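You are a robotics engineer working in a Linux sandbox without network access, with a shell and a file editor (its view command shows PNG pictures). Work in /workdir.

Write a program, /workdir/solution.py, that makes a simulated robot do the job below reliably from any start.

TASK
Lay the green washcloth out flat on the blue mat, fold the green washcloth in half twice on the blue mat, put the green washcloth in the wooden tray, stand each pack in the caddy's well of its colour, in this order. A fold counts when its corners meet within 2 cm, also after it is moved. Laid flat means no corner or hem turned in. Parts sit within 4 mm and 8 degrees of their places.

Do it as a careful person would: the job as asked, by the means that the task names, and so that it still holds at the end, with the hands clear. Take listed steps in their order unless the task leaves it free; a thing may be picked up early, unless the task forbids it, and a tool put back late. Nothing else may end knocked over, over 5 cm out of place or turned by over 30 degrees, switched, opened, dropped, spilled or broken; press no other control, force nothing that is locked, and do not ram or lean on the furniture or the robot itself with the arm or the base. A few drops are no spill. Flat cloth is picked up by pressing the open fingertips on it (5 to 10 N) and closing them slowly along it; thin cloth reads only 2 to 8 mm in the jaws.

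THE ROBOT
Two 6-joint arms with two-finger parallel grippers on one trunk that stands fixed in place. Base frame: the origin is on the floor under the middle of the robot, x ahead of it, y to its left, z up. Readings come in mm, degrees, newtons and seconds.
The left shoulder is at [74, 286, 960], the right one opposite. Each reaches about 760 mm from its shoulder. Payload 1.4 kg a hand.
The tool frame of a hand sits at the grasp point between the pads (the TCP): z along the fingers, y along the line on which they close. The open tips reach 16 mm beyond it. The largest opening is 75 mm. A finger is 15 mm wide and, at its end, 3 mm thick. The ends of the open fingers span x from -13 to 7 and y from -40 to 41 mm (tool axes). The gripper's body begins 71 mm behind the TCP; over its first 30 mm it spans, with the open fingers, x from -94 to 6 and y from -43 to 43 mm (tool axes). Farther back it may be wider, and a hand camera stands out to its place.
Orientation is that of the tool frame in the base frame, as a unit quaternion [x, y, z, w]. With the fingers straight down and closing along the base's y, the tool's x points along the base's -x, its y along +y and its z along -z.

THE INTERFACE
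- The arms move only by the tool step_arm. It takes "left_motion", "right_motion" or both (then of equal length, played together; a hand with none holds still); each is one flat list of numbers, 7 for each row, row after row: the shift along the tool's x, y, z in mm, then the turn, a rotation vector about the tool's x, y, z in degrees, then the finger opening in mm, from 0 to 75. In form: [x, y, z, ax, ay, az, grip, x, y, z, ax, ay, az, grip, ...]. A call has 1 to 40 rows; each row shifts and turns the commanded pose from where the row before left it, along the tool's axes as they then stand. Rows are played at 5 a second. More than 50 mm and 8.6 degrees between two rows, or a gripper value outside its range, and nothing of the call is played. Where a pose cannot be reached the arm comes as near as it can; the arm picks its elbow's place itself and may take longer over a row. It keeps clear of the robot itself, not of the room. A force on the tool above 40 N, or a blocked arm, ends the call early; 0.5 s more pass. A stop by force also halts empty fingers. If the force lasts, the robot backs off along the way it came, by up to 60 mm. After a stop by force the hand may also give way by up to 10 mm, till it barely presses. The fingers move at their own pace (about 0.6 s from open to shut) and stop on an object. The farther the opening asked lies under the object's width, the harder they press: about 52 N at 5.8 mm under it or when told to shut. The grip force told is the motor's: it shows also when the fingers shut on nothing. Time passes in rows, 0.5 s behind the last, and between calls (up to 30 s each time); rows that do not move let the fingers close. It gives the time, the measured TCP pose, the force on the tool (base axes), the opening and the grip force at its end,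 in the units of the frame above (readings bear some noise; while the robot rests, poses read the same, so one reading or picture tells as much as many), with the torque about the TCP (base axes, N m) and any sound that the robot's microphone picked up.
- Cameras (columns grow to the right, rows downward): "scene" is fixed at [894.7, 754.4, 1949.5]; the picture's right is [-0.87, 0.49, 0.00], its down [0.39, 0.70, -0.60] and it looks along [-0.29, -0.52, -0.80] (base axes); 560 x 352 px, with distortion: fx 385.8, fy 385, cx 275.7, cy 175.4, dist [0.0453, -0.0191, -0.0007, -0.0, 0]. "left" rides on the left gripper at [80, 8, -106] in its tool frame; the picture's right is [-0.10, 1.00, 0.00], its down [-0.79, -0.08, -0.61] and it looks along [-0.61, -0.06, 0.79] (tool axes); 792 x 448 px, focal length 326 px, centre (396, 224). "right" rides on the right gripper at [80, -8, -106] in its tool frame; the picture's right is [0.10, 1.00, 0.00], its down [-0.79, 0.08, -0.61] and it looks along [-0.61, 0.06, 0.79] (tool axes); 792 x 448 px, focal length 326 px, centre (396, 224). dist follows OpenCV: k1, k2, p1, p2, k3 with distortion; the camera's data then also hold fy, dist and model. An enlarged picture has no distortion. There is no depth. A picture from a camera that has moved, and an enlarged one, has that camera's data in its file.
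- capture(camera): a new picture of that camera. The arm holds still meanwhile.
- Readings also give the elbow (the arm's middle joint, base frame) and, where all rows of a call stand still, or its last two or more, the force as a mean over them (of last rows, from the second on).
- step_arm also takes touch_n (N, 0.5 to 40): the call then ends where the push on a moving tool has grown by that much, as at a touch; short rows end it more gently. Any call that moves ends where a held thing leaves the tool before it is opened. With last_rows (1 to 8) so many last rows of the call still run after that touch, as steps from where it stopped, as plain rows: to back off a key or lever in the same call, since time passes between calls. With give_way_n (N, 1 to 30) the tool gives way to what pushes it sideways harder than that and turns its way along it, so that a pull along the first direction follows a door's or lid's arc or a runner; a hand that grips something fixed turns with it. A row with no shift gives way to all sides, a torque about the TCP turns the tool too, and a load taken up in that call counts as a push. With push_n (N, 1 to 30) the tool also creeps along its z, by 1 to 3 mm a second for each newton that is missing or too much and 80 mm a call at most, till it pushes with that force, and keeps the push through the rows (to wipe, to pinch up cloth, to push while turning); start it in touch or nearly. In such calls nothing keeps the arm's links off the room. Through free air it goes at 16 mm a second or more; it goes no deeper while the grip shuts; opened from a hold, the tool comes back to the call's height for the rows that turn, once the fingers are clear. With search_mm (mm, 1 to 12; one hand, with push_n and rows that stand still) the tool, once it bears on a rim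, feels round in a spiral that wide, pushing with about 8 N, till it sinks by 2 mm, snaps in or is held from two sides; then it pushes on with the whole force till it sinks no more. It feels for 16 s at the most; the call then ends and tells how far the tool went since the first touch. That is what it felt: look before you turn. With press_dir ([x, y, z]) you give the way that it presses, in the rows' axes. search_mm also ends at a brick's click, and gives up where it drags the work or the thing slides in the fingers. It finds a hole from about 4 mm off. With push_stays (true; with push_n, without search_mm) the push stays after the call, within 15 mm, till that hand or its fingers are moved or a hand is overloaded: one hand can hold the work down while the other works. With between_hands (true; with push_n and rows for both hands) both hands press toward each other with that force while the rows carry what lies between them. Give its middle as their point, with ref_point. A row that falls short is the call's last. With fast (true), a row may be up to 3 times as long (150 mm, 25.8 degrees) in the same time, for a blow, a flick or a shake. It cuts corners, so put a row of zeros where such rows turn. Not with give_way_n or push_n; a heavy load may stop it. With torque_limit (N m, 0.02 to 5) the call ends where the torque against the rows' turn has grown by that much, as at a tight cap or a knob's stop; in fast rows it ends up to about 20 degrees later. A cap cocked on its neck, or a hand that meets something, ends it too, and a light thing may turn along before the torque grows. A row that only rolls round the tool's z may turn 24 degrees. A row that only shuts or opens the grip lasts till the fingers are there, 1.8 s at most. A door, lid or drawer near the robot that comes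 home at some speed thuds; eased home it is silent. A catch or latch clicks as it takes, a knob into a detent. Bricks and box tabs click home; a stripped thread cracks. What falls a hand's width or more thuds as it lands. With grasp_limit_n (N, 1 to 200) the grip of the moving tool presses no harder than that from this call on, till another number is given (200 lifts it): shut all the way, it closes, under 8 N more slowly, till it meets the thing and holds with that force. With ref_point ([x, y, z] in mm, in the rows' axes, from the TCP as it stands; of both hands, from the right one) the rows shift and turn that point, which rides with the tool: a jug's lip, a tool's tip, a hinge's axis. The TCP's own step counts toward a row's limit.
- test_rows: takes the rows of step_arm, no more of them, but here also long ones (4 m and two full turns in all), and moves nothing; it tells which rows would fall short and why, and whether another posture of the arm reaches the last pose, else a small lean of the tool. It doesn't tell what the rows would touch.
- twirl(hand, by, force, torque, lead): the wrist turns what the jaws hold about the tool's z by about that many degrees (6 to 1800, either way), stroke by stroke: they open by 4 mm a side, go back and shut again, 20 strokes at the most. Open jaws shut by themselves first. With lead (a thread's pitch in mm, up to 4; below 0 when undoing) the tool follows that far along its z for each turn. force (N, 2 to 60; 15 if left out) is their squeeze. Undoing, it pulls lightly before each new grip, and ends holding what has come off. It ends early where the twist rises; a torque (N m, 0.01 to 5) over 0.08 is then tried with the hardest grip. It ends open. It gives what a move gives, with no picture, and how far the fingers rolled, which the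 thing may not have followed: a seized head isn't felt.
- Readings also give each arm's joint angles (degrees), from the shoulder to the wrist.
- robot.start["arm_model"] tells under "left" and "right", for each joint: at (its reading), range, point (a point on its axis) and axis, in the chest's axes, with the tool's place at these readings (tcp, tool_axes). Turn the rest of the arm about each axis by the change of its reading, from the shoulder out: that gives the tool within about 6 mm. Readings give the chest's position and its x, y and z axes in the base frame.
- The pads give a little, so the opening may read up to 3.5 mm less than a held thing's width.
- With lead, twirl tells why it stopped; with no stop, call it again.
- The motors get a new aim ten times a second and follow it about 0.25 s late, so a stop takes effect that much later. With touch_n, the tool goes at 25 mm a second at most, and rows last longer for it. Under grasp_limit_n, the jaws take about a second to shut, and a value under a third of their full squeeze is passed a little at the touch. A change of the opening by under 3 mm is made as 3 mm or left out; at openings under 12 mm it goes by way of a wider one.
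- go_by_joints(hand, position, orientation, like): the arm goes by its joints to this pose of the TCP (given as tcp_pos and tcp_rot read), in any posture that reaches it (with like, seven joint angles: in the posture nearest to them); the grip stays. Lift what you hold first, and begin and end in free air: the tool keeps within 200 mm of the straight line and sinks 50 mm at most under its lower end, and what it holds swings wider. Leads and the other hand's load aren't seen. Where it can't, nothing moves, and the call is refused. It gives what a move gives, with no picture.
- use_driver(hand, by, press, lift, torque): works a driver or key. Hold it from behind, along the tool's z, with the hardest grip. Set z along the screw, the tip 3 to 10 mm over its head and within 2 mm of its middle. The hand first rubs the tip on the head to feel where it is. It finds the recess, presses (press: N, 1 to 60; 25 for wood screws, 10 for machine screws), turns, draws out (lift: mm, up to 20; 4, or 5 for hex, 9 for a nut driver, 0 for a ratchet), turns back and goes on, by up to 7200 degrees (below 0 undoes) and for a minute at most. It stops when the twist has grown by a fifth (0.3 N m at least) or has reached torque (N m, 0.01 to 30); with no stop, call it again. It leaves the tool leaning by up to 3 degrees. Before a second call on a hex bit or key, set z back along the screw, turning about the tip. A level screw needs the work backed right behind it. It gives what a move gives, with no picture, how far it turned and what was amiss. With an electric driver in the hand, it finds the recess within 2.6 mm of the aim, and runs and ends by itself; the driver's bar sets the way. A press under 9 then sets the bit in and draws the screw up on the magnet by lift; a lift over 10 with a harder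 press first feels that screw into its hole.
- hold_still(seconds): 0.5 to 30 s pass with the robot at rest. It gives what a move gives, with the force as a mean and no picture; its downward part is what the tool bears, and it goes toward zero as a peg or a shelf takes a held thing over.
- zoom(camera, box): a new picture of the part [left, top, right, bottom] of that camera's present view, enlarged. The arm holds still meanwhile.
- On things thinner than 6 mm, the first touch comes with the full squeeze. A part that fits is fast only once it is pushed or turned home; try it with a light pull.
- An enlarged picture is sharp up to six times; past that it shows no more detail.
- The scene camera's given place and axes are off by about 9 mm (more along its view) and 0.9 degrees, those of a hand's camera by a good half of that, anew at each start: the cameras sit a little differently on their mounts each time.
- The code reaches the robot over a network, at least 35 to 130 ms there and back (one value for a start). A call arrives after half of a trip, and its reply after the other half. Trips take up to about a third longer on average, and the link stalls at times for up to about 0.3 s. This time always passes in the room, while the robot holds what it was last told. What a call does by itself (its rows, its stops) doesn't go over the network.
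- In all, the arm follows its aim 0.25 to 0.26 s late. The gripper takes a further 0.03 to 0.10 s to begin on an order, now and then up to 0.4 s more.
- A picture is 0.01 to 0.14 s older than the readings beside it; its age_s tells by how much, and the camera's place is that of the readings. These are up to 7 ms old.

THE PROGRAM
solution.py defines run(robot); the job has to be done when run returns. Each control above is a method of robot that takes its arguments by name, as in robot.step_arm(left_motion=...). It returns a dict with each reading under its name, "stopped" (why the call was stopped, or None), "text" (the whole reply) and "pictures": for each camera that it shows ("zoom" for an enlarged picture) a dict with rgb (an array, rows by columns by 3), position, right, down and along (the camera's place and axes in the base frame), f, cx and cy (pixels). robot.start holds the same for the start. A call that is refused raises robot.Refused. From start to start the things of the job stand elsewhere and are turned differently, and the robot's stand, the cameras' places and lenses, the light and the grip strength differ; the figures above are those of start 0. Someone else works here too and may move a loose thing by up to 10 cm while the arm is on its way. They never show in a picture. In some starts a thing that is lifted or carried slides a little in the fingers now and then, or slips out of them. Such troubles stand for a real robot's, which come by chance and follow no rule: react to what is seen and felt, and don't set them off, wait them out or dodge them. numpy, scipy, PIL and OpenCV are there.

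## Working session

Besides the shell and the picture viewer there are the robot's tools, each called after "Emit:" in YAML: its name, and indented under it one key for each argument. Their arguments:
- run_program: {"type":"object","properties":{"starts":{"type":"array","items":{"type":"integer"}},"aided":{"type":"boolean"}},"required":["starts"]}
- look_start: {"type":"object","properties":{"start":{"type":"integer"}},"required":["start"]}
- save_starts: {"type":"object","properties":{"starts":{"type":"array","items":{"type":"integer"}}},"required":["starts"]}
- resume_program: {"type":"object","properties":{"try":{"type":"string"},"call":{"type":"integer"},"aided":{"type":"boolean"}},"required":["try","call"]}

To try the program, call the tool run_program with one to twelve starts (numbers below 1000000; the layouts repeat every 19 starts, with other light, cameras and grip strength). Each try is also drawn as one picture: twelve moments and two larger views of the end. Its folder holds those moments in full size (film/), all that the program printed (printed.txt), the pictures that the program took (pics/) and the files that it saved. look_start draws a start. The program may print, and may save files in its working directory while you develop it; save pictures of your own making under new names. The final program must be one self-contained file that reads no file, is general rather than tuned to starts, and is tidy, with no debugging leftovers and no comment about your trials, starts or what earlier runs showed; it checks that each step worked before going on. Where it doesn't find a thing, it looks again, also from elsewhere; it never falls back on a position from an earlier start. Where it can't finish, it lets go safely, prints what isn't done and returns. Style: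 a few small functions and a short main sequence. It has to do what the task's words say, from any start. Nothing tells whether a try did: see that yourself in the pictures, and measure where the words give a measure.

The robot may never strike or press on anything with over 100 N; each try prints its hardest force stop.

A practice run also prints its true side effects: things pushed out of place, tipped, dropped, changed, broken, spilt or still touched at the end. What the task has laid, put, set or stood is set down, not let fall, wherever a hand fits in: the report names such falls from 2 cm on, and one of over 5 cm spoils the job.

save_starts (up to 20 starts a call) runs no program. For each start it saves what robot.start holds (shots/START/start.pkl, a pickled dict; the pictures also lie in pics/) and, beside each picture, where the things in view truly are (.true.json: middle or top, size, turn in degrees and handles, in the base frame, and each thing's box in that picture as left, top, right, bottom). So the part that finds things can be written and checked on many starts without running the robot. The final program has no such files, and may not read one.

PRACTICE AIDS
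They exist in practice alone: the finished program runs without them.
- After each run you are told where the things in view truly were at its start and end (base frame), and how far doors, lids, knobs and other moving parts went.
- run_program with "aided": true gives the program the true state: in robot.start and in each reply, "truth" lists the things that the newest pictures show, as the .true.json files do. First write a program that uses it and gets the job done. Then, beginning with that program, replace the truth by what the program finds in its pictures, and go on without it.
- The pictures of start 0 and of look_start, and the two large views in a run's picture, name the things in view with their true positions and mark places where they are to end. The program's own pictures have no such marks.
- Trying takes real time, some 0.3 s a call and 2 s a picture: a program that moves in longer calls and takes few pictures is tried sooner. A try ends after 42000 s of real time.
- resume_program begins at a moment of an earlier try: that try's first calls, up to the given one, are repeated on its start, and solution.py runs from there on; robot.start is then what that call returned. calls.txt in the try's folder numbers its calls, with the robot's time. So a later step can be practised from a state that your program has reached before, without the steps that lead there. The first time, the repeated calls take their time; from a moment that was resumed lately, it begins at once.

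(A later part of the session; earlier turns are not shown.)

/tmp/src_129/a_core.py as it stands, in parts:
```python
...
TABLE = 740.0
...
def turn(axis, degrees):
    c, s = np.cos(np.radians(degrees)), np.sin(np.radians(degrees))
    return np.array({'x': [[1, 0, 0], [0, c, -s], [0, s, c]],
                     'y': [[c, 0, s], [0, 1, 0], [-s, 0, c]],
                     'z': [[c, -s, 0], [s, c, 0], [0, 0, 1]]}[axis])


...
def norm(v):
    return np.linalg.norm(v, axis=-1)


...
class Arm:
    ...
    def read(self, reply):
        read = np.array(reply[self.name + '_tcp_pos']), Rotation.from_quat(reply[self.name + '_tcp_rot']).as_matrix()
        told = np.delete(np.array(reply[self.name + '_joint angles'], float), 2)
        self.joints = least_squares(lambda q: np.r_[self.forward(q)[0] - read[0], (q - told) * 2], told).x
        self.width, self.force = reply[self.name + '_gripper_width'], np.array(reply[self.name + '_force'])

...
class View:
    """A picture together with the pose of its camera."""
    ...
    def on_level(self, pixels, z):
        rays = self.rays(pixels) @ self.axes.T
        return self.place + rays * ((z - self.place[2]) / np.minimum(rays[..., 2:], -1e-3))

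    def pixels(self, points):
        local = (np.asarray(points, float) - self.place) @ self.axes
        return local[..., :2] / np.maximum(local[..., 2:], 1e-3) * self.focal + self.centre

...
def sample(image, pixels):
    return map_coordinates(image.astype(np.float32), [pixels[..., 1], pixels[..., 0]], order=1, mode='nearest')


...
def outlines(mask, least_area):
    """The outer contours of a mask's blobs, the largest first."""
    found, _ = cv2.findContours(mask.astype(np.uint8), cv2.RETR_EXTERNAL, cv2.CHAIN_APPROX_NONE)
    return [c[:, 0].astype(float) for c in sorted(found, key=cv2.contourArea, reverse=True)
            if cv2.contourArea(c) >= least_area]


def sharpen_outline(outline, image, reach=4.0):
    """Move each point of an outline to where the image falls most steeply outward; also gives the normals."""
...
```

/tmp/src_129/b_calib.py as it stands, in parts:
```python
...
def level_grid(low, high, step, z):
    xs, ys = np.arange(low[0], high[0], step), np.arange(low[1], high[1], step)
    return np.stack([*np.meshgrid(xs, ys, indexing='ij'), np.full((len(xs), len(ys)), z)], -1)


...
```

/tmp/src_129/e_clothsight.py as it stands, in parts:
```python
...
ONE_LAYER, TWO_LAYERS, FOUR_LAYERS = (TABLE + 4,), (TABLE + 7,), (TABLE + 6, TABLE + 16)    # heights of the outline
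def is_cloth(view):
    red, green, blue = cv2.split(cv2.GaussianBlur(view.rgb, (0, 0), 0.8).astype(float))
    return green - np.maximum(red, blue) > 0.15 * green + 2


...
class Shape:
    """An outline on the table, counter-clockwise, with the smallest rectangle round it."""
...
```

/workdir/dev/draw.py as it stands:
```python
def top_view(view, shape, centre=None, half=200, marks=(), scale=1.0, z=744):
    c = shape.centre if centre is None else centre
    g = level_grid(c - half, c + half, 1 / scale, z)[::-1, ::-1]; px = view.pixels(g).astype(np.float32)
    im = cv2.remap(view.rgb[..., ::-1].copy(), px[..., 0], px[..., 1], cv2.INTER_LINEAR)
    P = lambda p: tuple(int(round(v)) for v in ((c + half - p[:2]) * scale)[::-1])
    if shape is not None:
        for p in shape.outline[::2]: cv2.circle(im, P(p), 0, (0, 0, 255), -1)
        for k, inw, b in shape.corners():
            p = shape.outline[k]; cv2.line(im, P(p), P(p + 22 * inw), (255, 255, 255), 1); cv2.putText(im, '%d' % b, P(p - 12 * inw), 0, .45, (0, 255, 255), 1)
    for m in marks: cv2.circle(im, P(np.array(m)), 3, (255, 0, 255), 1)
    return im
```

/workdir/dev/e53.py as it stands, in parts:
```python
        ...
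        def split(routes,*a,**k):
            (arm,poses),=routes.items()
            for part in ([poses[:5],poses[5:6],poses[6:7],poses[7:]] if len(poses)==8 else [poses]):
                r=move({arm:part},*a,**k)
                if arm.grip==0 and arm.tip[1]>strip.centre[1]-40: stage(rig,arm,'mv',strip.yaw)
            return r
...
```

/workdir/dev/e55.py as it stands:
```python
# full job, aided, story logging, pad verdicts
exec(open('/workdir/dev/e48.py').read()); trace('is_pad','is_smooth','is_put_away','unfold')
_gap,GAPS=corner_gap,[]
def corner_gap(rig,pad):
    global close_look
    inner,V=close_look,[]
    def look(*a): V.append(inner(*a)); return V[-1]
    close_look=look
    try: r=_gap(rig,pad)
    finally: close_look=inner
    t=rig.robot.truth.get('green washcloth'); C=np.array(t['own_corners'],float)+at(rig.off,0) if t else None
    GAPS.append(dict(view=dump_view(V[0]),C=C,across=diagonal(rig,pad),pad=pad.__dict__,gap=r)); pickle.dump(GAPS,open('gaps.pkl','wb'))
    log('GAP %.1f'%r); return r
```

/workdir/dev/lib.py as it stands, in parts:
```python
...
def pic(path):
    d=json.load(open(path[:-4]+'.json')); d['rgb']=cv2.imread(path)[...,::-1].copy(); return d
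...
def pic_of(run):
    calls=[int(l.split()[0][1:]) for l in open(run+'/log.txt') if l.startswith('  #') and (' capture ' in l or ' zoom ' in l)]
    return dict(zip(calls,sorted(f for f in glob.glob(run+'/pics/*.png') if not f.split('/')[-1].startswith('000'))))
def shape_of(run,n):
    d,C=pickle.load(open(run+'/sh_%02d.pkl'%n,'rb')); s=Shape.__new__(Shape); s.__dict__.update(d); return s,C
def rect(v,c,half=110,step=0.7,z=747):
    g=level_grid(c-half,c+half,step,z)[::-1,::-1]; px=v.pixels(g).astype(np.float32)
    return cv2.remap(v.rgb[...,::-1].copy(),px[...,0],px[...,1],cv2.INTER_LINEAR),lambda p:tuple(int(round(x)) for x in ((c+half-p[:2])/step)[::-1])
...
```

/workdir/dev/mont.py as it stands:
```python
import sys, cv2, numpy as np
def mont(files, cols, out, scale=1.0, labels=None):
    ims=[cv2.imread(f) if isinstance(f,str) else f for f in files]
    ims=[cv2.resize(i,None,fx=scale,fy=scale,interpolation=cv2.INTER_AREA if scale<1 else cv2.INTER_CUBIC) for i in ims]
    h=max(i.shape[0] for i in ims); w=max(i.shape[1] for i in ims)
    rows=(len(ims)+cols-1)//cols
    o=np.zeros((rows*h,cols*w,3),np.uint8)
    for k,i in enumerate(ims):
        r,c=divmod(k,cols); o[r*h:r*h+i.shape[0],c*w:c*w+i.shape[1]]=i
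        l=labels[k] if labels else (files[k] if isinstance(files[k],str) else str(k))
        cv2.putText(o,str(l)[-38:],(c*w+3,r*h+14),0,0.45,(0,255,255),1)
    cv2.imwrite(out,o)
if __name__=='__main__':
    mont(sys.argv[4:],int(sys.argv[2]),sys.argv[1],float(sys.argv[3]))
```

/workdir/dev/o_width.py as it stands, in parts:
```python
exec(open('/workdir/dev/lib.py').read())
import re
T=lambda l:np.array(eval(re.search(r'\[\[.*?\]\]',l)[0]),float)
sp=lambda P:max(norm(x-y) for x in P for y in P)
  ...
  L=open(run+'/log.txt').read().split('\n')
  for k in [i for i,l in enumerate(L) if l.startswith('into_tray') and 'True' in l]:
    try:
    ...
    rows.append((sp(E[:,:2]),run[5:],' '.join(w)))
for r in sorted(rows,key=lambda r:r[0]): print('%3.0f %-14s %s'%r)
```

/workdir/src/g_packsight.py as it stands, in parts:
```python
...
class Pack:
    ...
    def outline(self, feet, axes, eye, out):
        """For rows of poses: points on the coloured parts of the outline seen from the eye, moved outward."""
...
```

View /tmp/b.png

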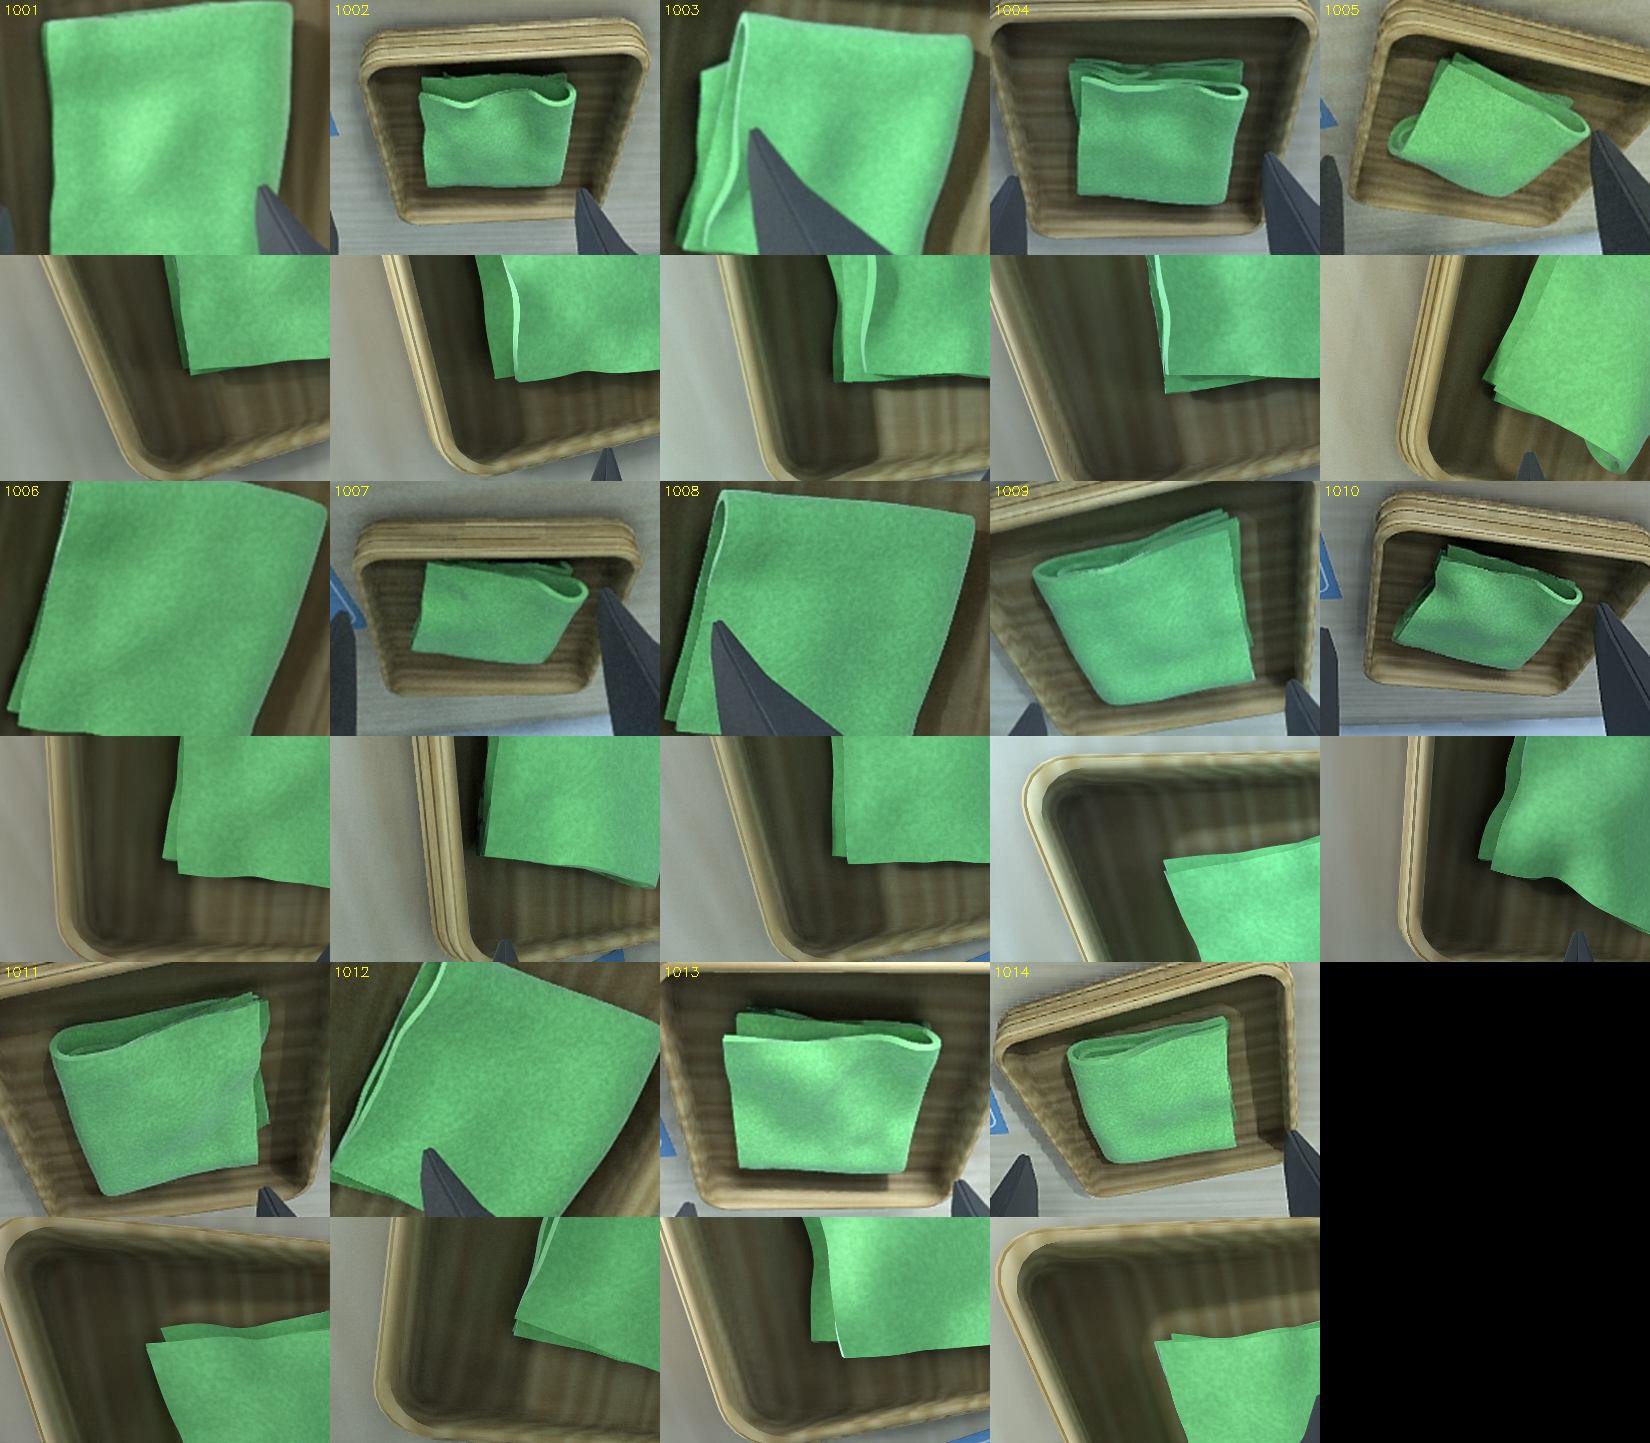

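```bash
cd /workdir && cat > dev/o_final2.py <<'E'
exec(open('/workdir/dev/lib.py').read())
import re
T=lambda l:np.array(eval(re.search(r'\[\[.*?\]\]',l)[0]),float)
sp=lambda P:max(norm(x-y) for x in P for y in P)
def feats(s,k=1):
    hull=cv2.convexHull(s.outline.astype(np.float32)); depth=max(cv2.pointPolygonTest(hull,(float(p[0]),float(p[1])),True) for p in s.outline)
    return 'min %3.0f max %3.0f rt %5.1f fill %.3f lack %4.1f notch %4.1f'%(s.size.min()*k,s.size.max()*k,np.sqrt(s.area)*k,s.area/s.size.prod(),max(norm(s.outline-c).min() for c in s.box),depth)
rows=[];ims=[];labs=[]
def draw_(s):
    im=np.zeros((200,200,3),np.uint8); o=(s.outline-s.centre)@turn('z',s.yaw)[:2,:2]; cv2.polylines(im,[np.int32(100-o[:,::-1])],True,(0,255,0)); return im
for run in sorted(r for p in ('109*','11[0-9]*','12[0-7]*') for r in glob.glob('runs/'+p)):
  if not os.path.exists(run+'/log.txt'): continue
  L=open(run+'/log.txt').read().split('\n')
  for k in [i for i,l in enumerate(L) if l.startswith('into_tray') and 'True' in l]:
    try:
      n=int([l for l in L[k:] if l.startswith('SEE')][0].split()[1]); s,C=shape_of(run,n)
      le=[l for l in L[k:] if l.startswith('TRUE')][0]; E=T(le)
    except Exception as e: continue
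    rows.append((sp(E[:,:2]),run[5:],feats(s),draw_(s)))
SP=dict(zip(range(1001,1015),[7,19.6,14,10,37.5,15,11,11,8,9,12,11,13.5,11]))
for run in sorted(glob.glob('runs/12[89]_start*')):
    P=sorted(glob.glob(run+'/pics/*.png'),key=lambda f:int(f.split('/')[-1].split('_')[0]))
    k=max(i for i,f in enumerate(P) if 'left' in f); best=None
    for f in (P[k],P[k-1]):
        if 'left' not in f: continue
        v=View(pic(f)); m=is_cloth(v); n,lab,st,c=cv2.connectedComponentsWithStats(m.astype(np.uint8)); i=1+st[1:,4].argmax()
        c=v.on_level(c[i][None],TABLE+10)[0,:2]
        grids=np.array([level_grid(c-150,c+150,2.0,z) for z in FOUR_LAYERS]); cover=cv2.GaussianBlur(sample(m,v.pixels(grids)).min(0),(0,0),.6)
        cells=outlines(cover>.5,1000)[0]; s=Shape(grids[0,0,0,:2]+2*sharpen_outline(cells,cover,2.0)[0][:,::-1],(),())
        if best is None or s.area>best.area*1.02: best=s
    rows.append((SP[int(run[-4:])],run[5:],feats(best),draw_(best)))
rows.sort(key=lambda r:r[0])
for r in rows: print('%3.0f %-14s %s'%r[:3])
mont([r[3] for r in rows],8,'/tmp/b.png',1.0,['%s %.0f'%(r[1].replace('start',''),r[0]) for r in rows])
E
python3 dev/o_final2.py
```

```text
  7 118_start49    min 135 max 136 rt 130.8 fill 0.932 lack  9.5 notch  3.7
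  7 128_start1001  min 128 max 135 rt 125.2 fill 0.909 lack 13.6 notch 10.2
  7 118_start45    min 135 max 156 rt 139.9 fill 0.930 lack 11.9 notch  5.8
  7 120_start60    min 139 max 149 rt 136.1 fill 0.898 lack 23.3 notch  7.9
  8 118_start58    min 136 max 139 rt 132.5 fill 0.930 lack  9.9 notch  5.3
  8 129_start1009  min 135 max 156 rt 139.9 fill 0.931 lack 12.5 notch  5.2
  9 118_start42    min 138 max 150 rt 138.2 fill 0.926 lack 15.2 notch  3.9
  9 120_start52    min 139 max 153 rt 135.7 fill 0.866 lack 16.8 notch 11.6
  9 118_start48    min 139 max 141 rt 134.4 fill 0.922 lack 16.9 notch  3.9
  9 129_start1010  min 130 max 138 rt 128.6 fill 0.923 lack  9.9 notch  6.2
 10 118_start41    min 136 max 143 rt 132.6 fill 0.903 lack 20.0 notch  4.9
 10 128_start1004  min 139 max 152 rt 137.6 fill 0.896 lack 14.7 notch  6.6
 11 120_start59    min 138 max 148 rt 137.6 fill 0.927 lack 11.4 notch  4.8
 11 129_start1007  min 135 max 138 rt 127.7 fill 0.874 lack 21.2 notch  3.3
 11 129_start1008  min 132 max 133 rt 127.3 fill 0.925 lack  9.9 notch  2.6
 11 129_start1012  min 139 max 144 rt 136.3 fill 0.933 lack  9.5 notch  3.9
 11 129_start1014  min 125 max 133 rt 123.6 fill 0.916 lack 12.0 notch  3.7
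 11 109_start32    min 135 max 137 rt 130.8 fill 0.926 lack 10.0 notch  5.2
 12 120_start54    min 134 max 140 rt 131.8 fill 0.929 lack  9.7 notch  5.6
 12 120_start56    min 136 max 140 rt 132.5 fill 0.925 lack 10.6 notch  5.0
 12 129_start1011  min 134 max 145 rt 131.7 fill 0.892 lack 14.0 notch  6.2
 12 120_start62    min 134 max 137 rt 129.6 fill 0.910 lack 16.0 notch  5.2
 13 109_start37    min 135 max 144 rt 134.0 fill 0.925 lack 11.6 notch  4.1
 13 109_start31    min 140 max 151 rt 137.0 fill 0.888 lack 16.6 notch  3.1
 14 129_start1013  min 147 max 158 rt 144.1 fill 0.896 lack 16.7 notch  5.6
 14 118_start53    min 139 max 139 rt 132.2 fill 0.904 lack 11.3 notch 10.4
 14 120_start56    min 135 max 136 rt 131.9 fill 0.948 lack  6.5 notch  3.3
 14 128_start1003  min 139 max 145 rt 136.0 fill 0.914 lack 18.2 notch  7.0
 14 118_start47    min 144 max 147 rt 138.7 fill 0.910 lack 17.4 notch  3.9
 14 109_start35    min 140 max 144 rt 133.5 fill 0.883 lack 24.5 notch  3.1
 15 118_start46    min 144 max 146 rt 137.3 fill 0.899 lack 24.3 notch  5.2
 15 129_start1006  min 145 max 151 rt 139.9 fill 0.894 lack 13.7 notch  3.5
 15 109_start33    min 138 max 150 rt 137.4 fill 0.910 lack 18.5 notch  3.7
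 16 109_start40    min 136 max 150 rt 137.4 fill 0.929 lack 10.3 notch  4.3
 18 120_start59    min 137 max 152 rt 140.4 fill 0.945 lack 11.0 notch  3.1
 18 118_start57    min 139 max 141 rt 131.0 fill 0.875 lack 31.9 notch  7.9
 18 118_start51    min 137 max 140 rt 134.4 fill 0.945 lack  7.4 notch  3.7
 19 109_start36    min 135 max 145 rt 134.5 fill 0.928 lack 15.4 notch  6.9
 20 128_start1002  min 145 max 152 rt 142.7 fill 0.927 lack 18.8 notch  4.2
 20 120_start62    min 139 max 146 rt 135.2 fill 0.902 lack 14.1 notch  5.1
 22 120_start52    min 142 max 145 rt 134.3 fill 0.879 lack 17.8 notch  8.0
 24 120_start54    min 135 max 140 rt 127.9 fill 0.862 lack 21.8 notch 18.2
 27 120_start61    min 143 max 148 rt 134.6 fill 0.856 lack 19.1 notch  7.5
 28 120_start55    min 138 max 152 rt 136.9 fill 0.892 lack 18.6 notch  4.1
 38 129_start1005  min 126 max 139 rt 122.4 fill 0.853 lack 15.5 notch 10.8
 81 118_start50    min 152 max 161 rt 142.6 fill 0.833 lack 20.7 notch 11.0
```

View /tmp/b.png

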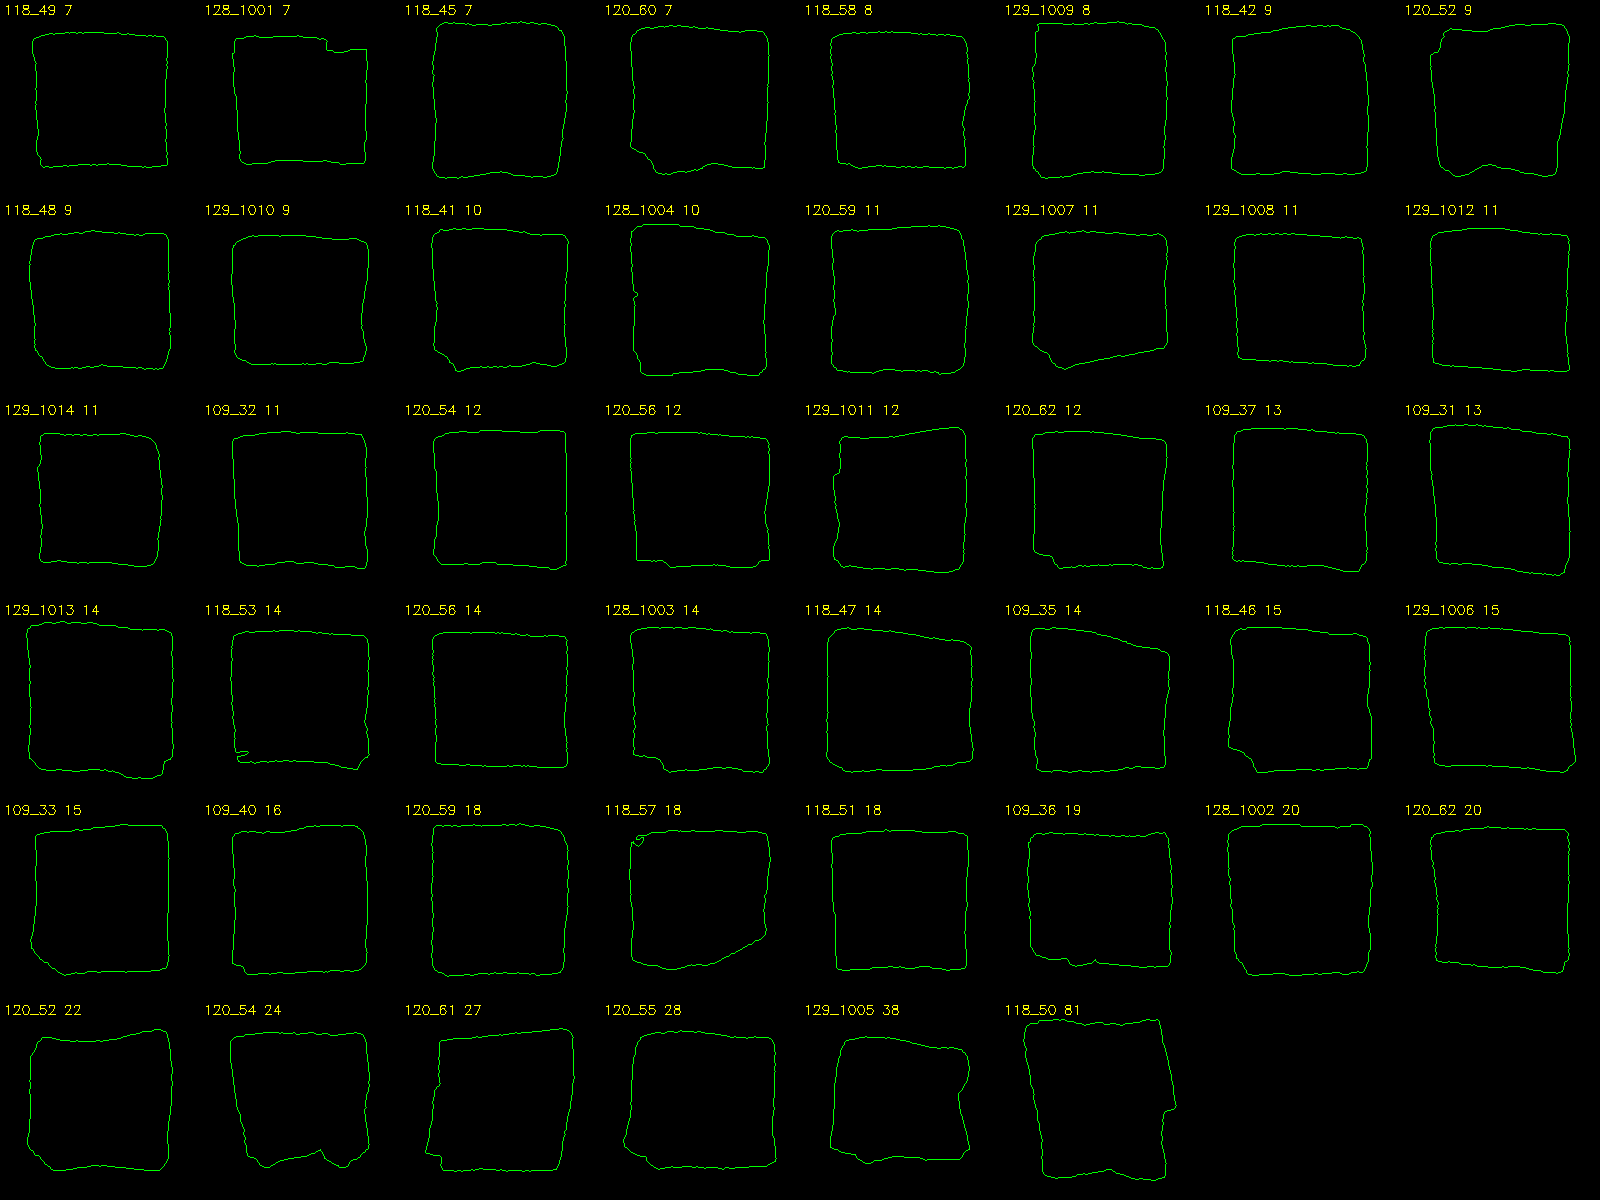

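```bash
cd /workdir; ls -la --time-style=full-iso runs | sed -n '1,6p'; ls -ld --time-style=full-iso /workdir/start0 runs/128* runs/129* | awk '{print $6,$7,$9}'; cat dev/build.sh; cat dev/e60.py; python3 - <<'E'
import numpy as np
R={1005:((588,-410),[(627,-345),(628,-409),(627,-474),(560,-346),(560,-411),(560,-473)]),
1006:((488,-410),[(528,-345),(528,-411),(528,-474),(460,-347),(462,-410),(461,-475)]),
1007:((638,-410),[(678,-346),(677,-409),(679,-475),(609,-346),(611,-411),(609,-473)]),
1008:((488,-360),[(528,-296),(529,-360),(527,-423),(459,-297),(461,-360),(459,-424)]),
1009:((588,-310),[(627,-245),(627,-312),(629,-374),(559,-246),(560,-311),(560,-375)]),
1010:((588,-260),[(627,-196),(629,-261),(628,-325),(559,-196),(559,-261),(560,-326)]),
1011:((488,-310),[(528,-247),(528,-310),(529,-375),(460,-246),(460,-311),(459,-373)]),
1012:((488,-310),[(527,-245),(529,-309),(528,-373),(460,-245),(460,-309),(460,-374)]),
1013:((588,-310),[(629,-245),(629,-309),(629,-375),(561,-246),(559,-310),(559,-375)]),
1014:((588,-310),[(627,-247),(629,-312),(628,-373),(559,-246),(560,-310),(559,-373)])}
W=np.array([(40,64),(40,0),(40,-64),(-28,64),(-28,0),(-28,-64)])
for k,(c,p) in R.items(): print(k,np.linalg.norm(np.array(p)-c-W,axis=1).max().round(1))
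E
```

```text
total 996
drwxr-xr-x 247 agent agent 12288 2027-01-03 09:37:29.059601486 +0000 .
drwxr-xr-x   9 agent agent  4096 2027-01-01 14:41:53.119843930 +0000 ..
drwxr-xr-x   4 agent agent  4096 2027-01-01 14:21:31.041031873 +0000 002_start0
drwxr-xr-x   4 agent agent  4096 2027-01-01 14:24:12.453038681 +0000 003_start1
drwxr-xr-x   4 agent agent  4096 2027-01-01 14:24:18.817038950 +0000 003_start11
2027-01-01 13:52:26.112731003 /workdir/start0
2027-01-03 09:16:08.263547464 runs/128_start1001
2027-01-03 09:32:53.615589869 runs/128_start1002
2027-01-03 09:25:11.079570360 runs/128_start1003
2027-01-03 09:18:10.811552633 runs/128_start1004
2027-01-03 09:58:48.747655461 runs/129_start1005
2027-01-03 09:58:25.879654497 runs/129_start1006
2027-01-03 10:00:30.711659762 runs/129_start1007
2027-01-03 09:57:51.071653029 runs/129_start1008
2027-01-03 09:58:10.875653864 runs/129_start1009
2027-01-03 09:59:59.579658449 runs/129_start1010
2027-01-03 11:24:27.847872220 runs/129_start1011
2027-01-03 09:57:20.011651719 runs/129_start1012
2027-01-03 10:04:44.775670478 runs/129_start1013
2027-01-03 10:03:43.671667901 runs/129_start1014
#!/bin/bash
# usage: dev/build.sh experiment.py  -> solution.py
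cd /workdir; cat $(ls src/[a-y]_*.py) dev/harness.py "$1" > solution.py; python3 -m py_compile solution.py && echo built
# from the pad in the tray: corner check, then lay flat again
exec(open('/workdir/dev/e55.py').read())
def run(robot):
    rig,_=resume(robot,'120*/ck_again.pkl'); limit(rig,600)
    try:
        corner_gap(rig,see_cloth(rig,FOUR_LAYERS)); lay_flat(rig); print('done')
    except Exception as e:
        log(traceback.format_exc()); print('EXC',e)
1005 1.4
1006 2.0
1007 1.4
1008 1.4
1009 2.2
1010 2.0
1011 1.4
1012 1.4
1013 1.4
1014 2.2
```

```bash
cd /workdir && cat > /tmp/m2.py <<'E'
exec(open('/workdir/dev/lib.py').read())
run=sys.argv[1]
P=sorted(glob.glob(run+'/pics/*.png'),key=lambda f:int(f.split('/')[-1].split('_')[0])); ims=[];labs=[]
t0=os.path.getmtime(P[0])
for i,f in enumerate(P):
    if 'scene' in f and i>3:
        g=[x for x in P[i+1:i+2] if 'left' in x]
        if not g: continue
        v=View(pic(g[0])); c=np.array([float(sys.argv[2]),float(sys.argv[3])+60])
        im,_=rect(v,c,half=np.array([260,330]),step=3.6); ims.append(im); labs.append('%s'%(f.split('/')[-1][:-10]))
mont(ims,9,'/tmp/b.png',1.0,labs); print(len(ims))
E
python3 /tmp/m2.py runs/129_start1011 428 0
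```

```text
54
```

View /tmp/b.png

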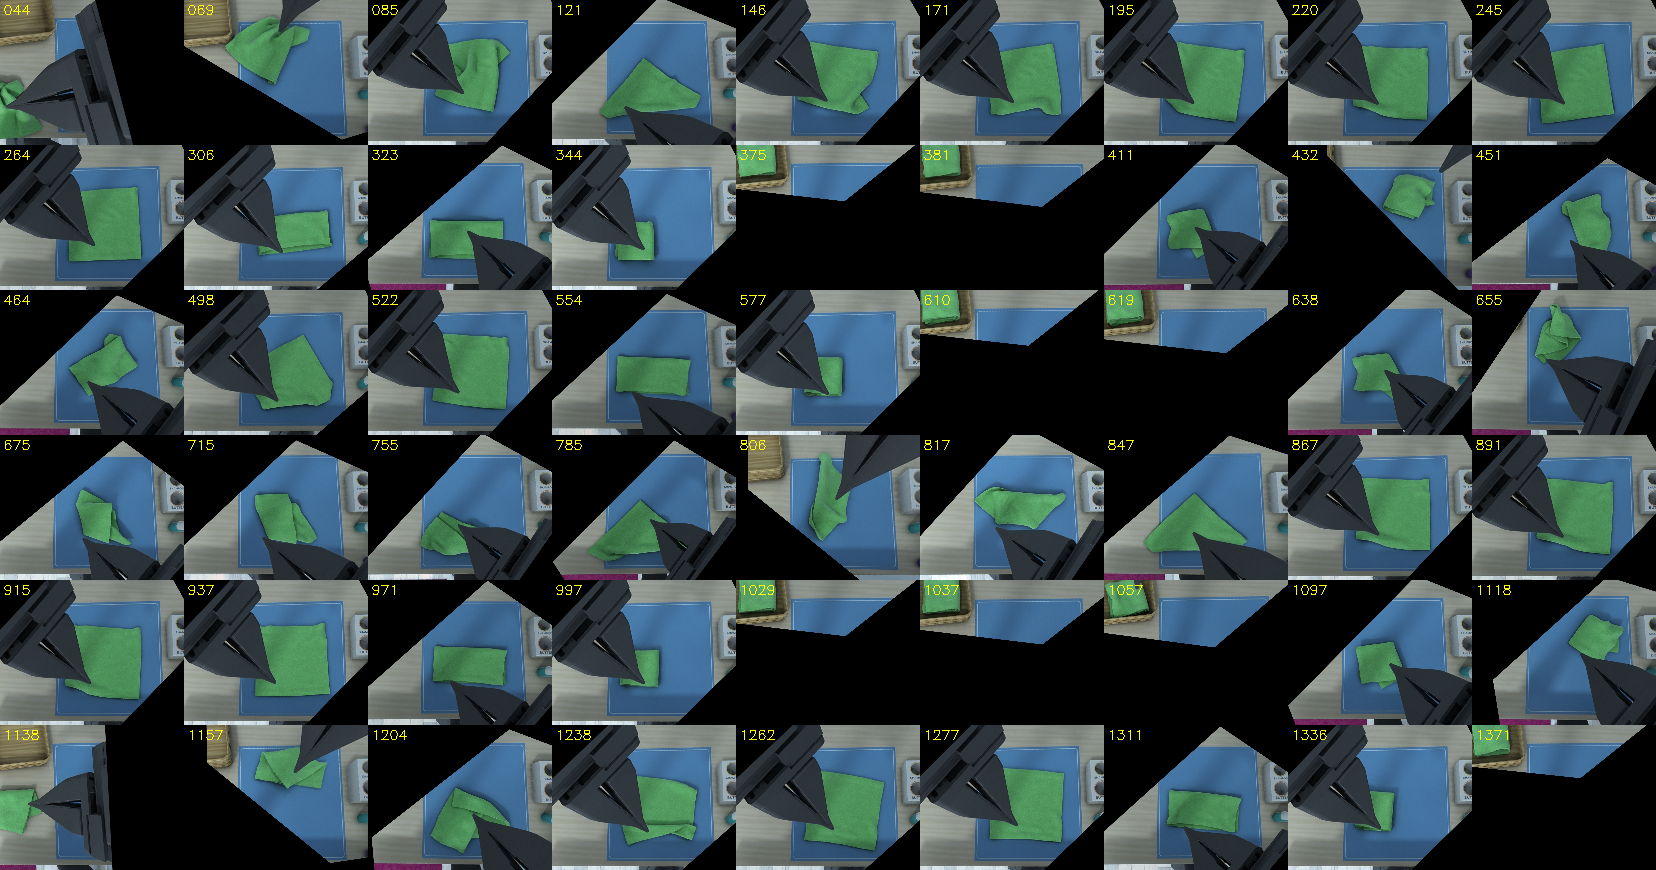

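```bash
cd /workdir && cat > /tmp/m3.py <<'E'
exec(open('/workdir/dev/lib.py').read())
run='runs/129_start1011'
P=sorted(glob.glob(run+'/pics/*.png'),key=lambda f:int(f.split('/')[-1].split('_')[0])); num=lambda f:int(f.split('/')[-1].split('_')[0])
F=[f for f in P if 'scene' not in f and any(a<num(f)<b for a,b in ((375,381),(610,619),(1029,1037),(1371,1379)))]
print([f.split('/')[-1] for f in F]); mont(F,4,'/tmp/b.png',0.52)
E
python3 /tmp/m3.py
```

```text
['378_left.png', '380_left.png', '614_left.png', '616_left.png', '618_zoom.png', '1032_left.png', '1034_left.png', '1036_zoom.png', '1374_left.png', '1376_left.png', '1378_zoom.png']
```

View /tmp/b.png

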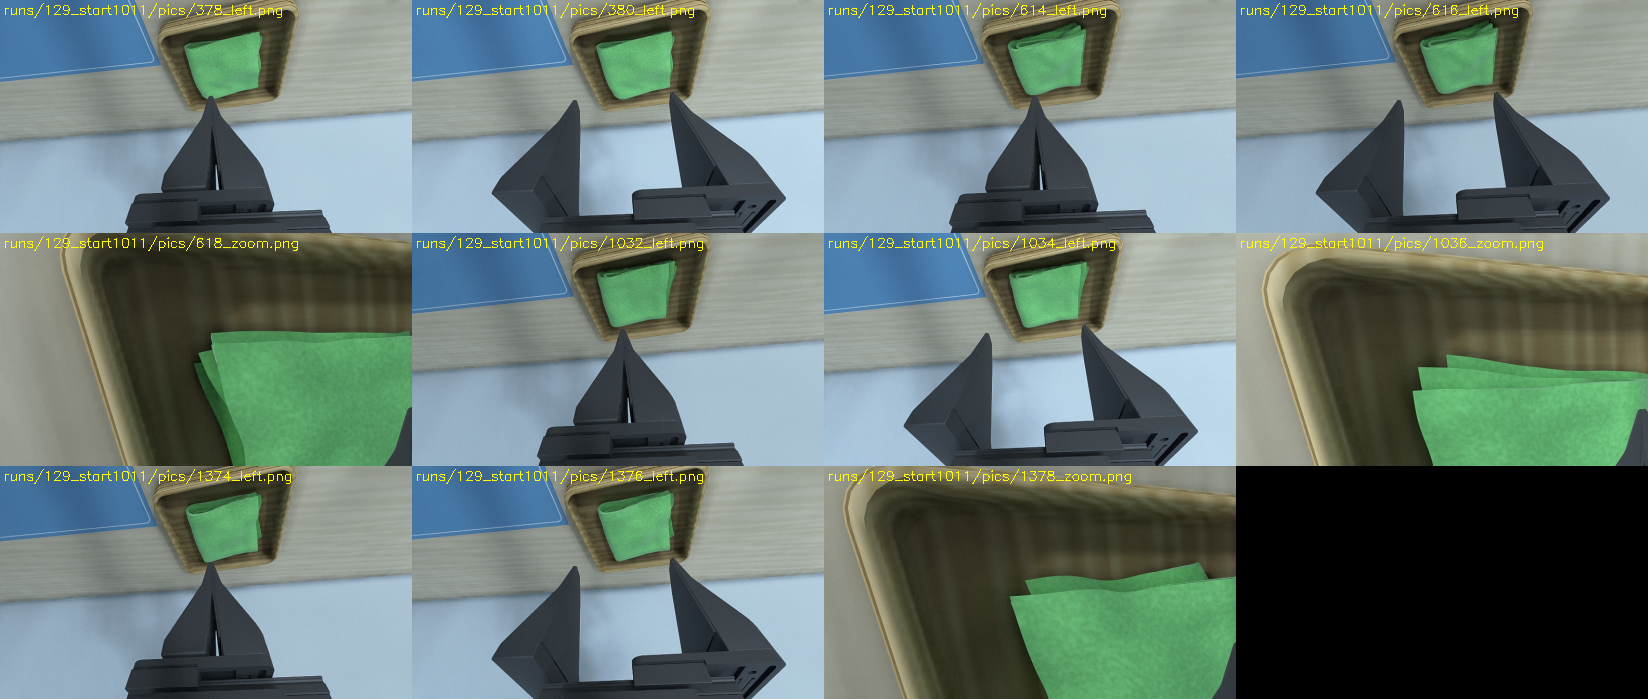

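```bash
cd /workdir && ls runs/*/gaps.pkl; python3 dev/o_gap.py '12*'
```

```text
runs/124_start55/gaps.pkl
runs/125_start54/gaps.pkl
runs/126_start55/gaps.pkl
runs/127_start54/gaps.pkl
```

View /tmp/b.png

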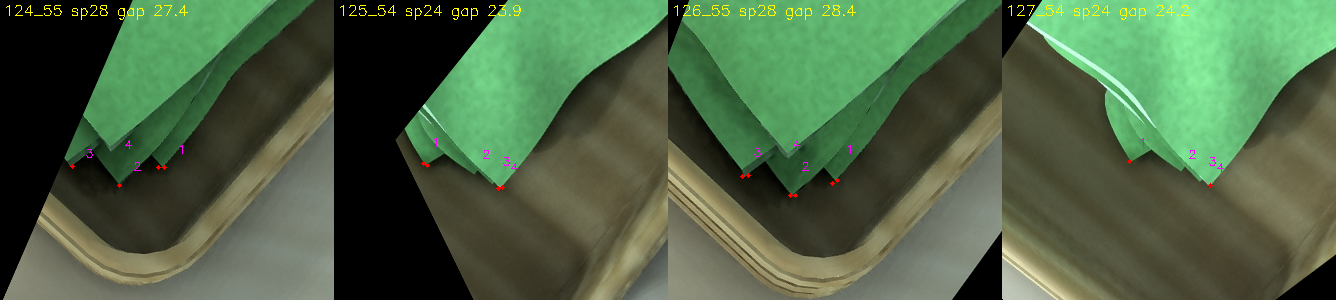

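```bash
cd /workdir && cat > /tmp/m4.py <<'E'
exec(open('/workdir/dev/lib.py').read())
num=lambda f:int(f.split('/')[-1].split('_')[0])
rows=[];labs=[]
for s in map(int,sys.argv[1:]):
    run='runs/129_start%d'%s
    P=sorted(glob.glob(run+'/pics/*.png'),key=num); seen=[]
    for i,f in enumerate(P):
        if 'scene' in f and i>3:
            g=[x for x in itertools.takewhile(lambda x:'left' in x,P[i+1:i+3])]
            if not g: continue
            best=max(g,key=lambda x:is_cloth(View(pic(x))).sum()); v=View(pic(best)); m=is_cloth(v)
            n,lab,st,c=cv2.connectedComponentsWithStats(m.astype(np.uint8)); k=1+st[1:,4].argmax()
            im,_=rect(v,v.on_level(c[k][None],TABLE+5)[0,:2],half=190,step=1.9); seen.append((cv2.resize(im,(200,200)),'%d #%d'%(s,num(best))))
    print(s,len(seen),'pack-phase pictures',sum(num(f)>int(seen[-1][1].split('#')[1]) for f in P))
    seen=seen[-8:]; seen=[(np.zeros((200,200,3),np.uint8),'')]*(8-len(seen))+seen
    rows+=[a for a,_ in seen]; labs+=[b or ' ' for _,b in seen]
mont(rows,8,'/tmp/b.png',1.0,labs)
E
python3 /tmp/m4.py 1005 1006 1007 1008 1009; cp /tmp/b.png /tmp/b1.png; python3 /tmp/m4.py 1010 1011 1012 1013 1014; cp /tmp/b.png /tmp/b2.png; cat runs/129_start10*/printed.txt | sort | uniq -c; for s in runs/129_start*; do cmp $s/solution.py solution.py; done
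```

```text
1005 7 pack-phase pictures 59
1006 7 pack-phase pictures 63
1007 8 pack-phase pictures 74
1008 7 pack-phase pictures 50
1009 6 pack-phase pictures 65
1010 7 pack-phase pictures 69
1011 54 pack-phase pictures 64
1012 6 pack-phase pictures 58
1013 7 pack-phase pictures 68
1014 11 pack-phase pictures 75
     10 All done.
```

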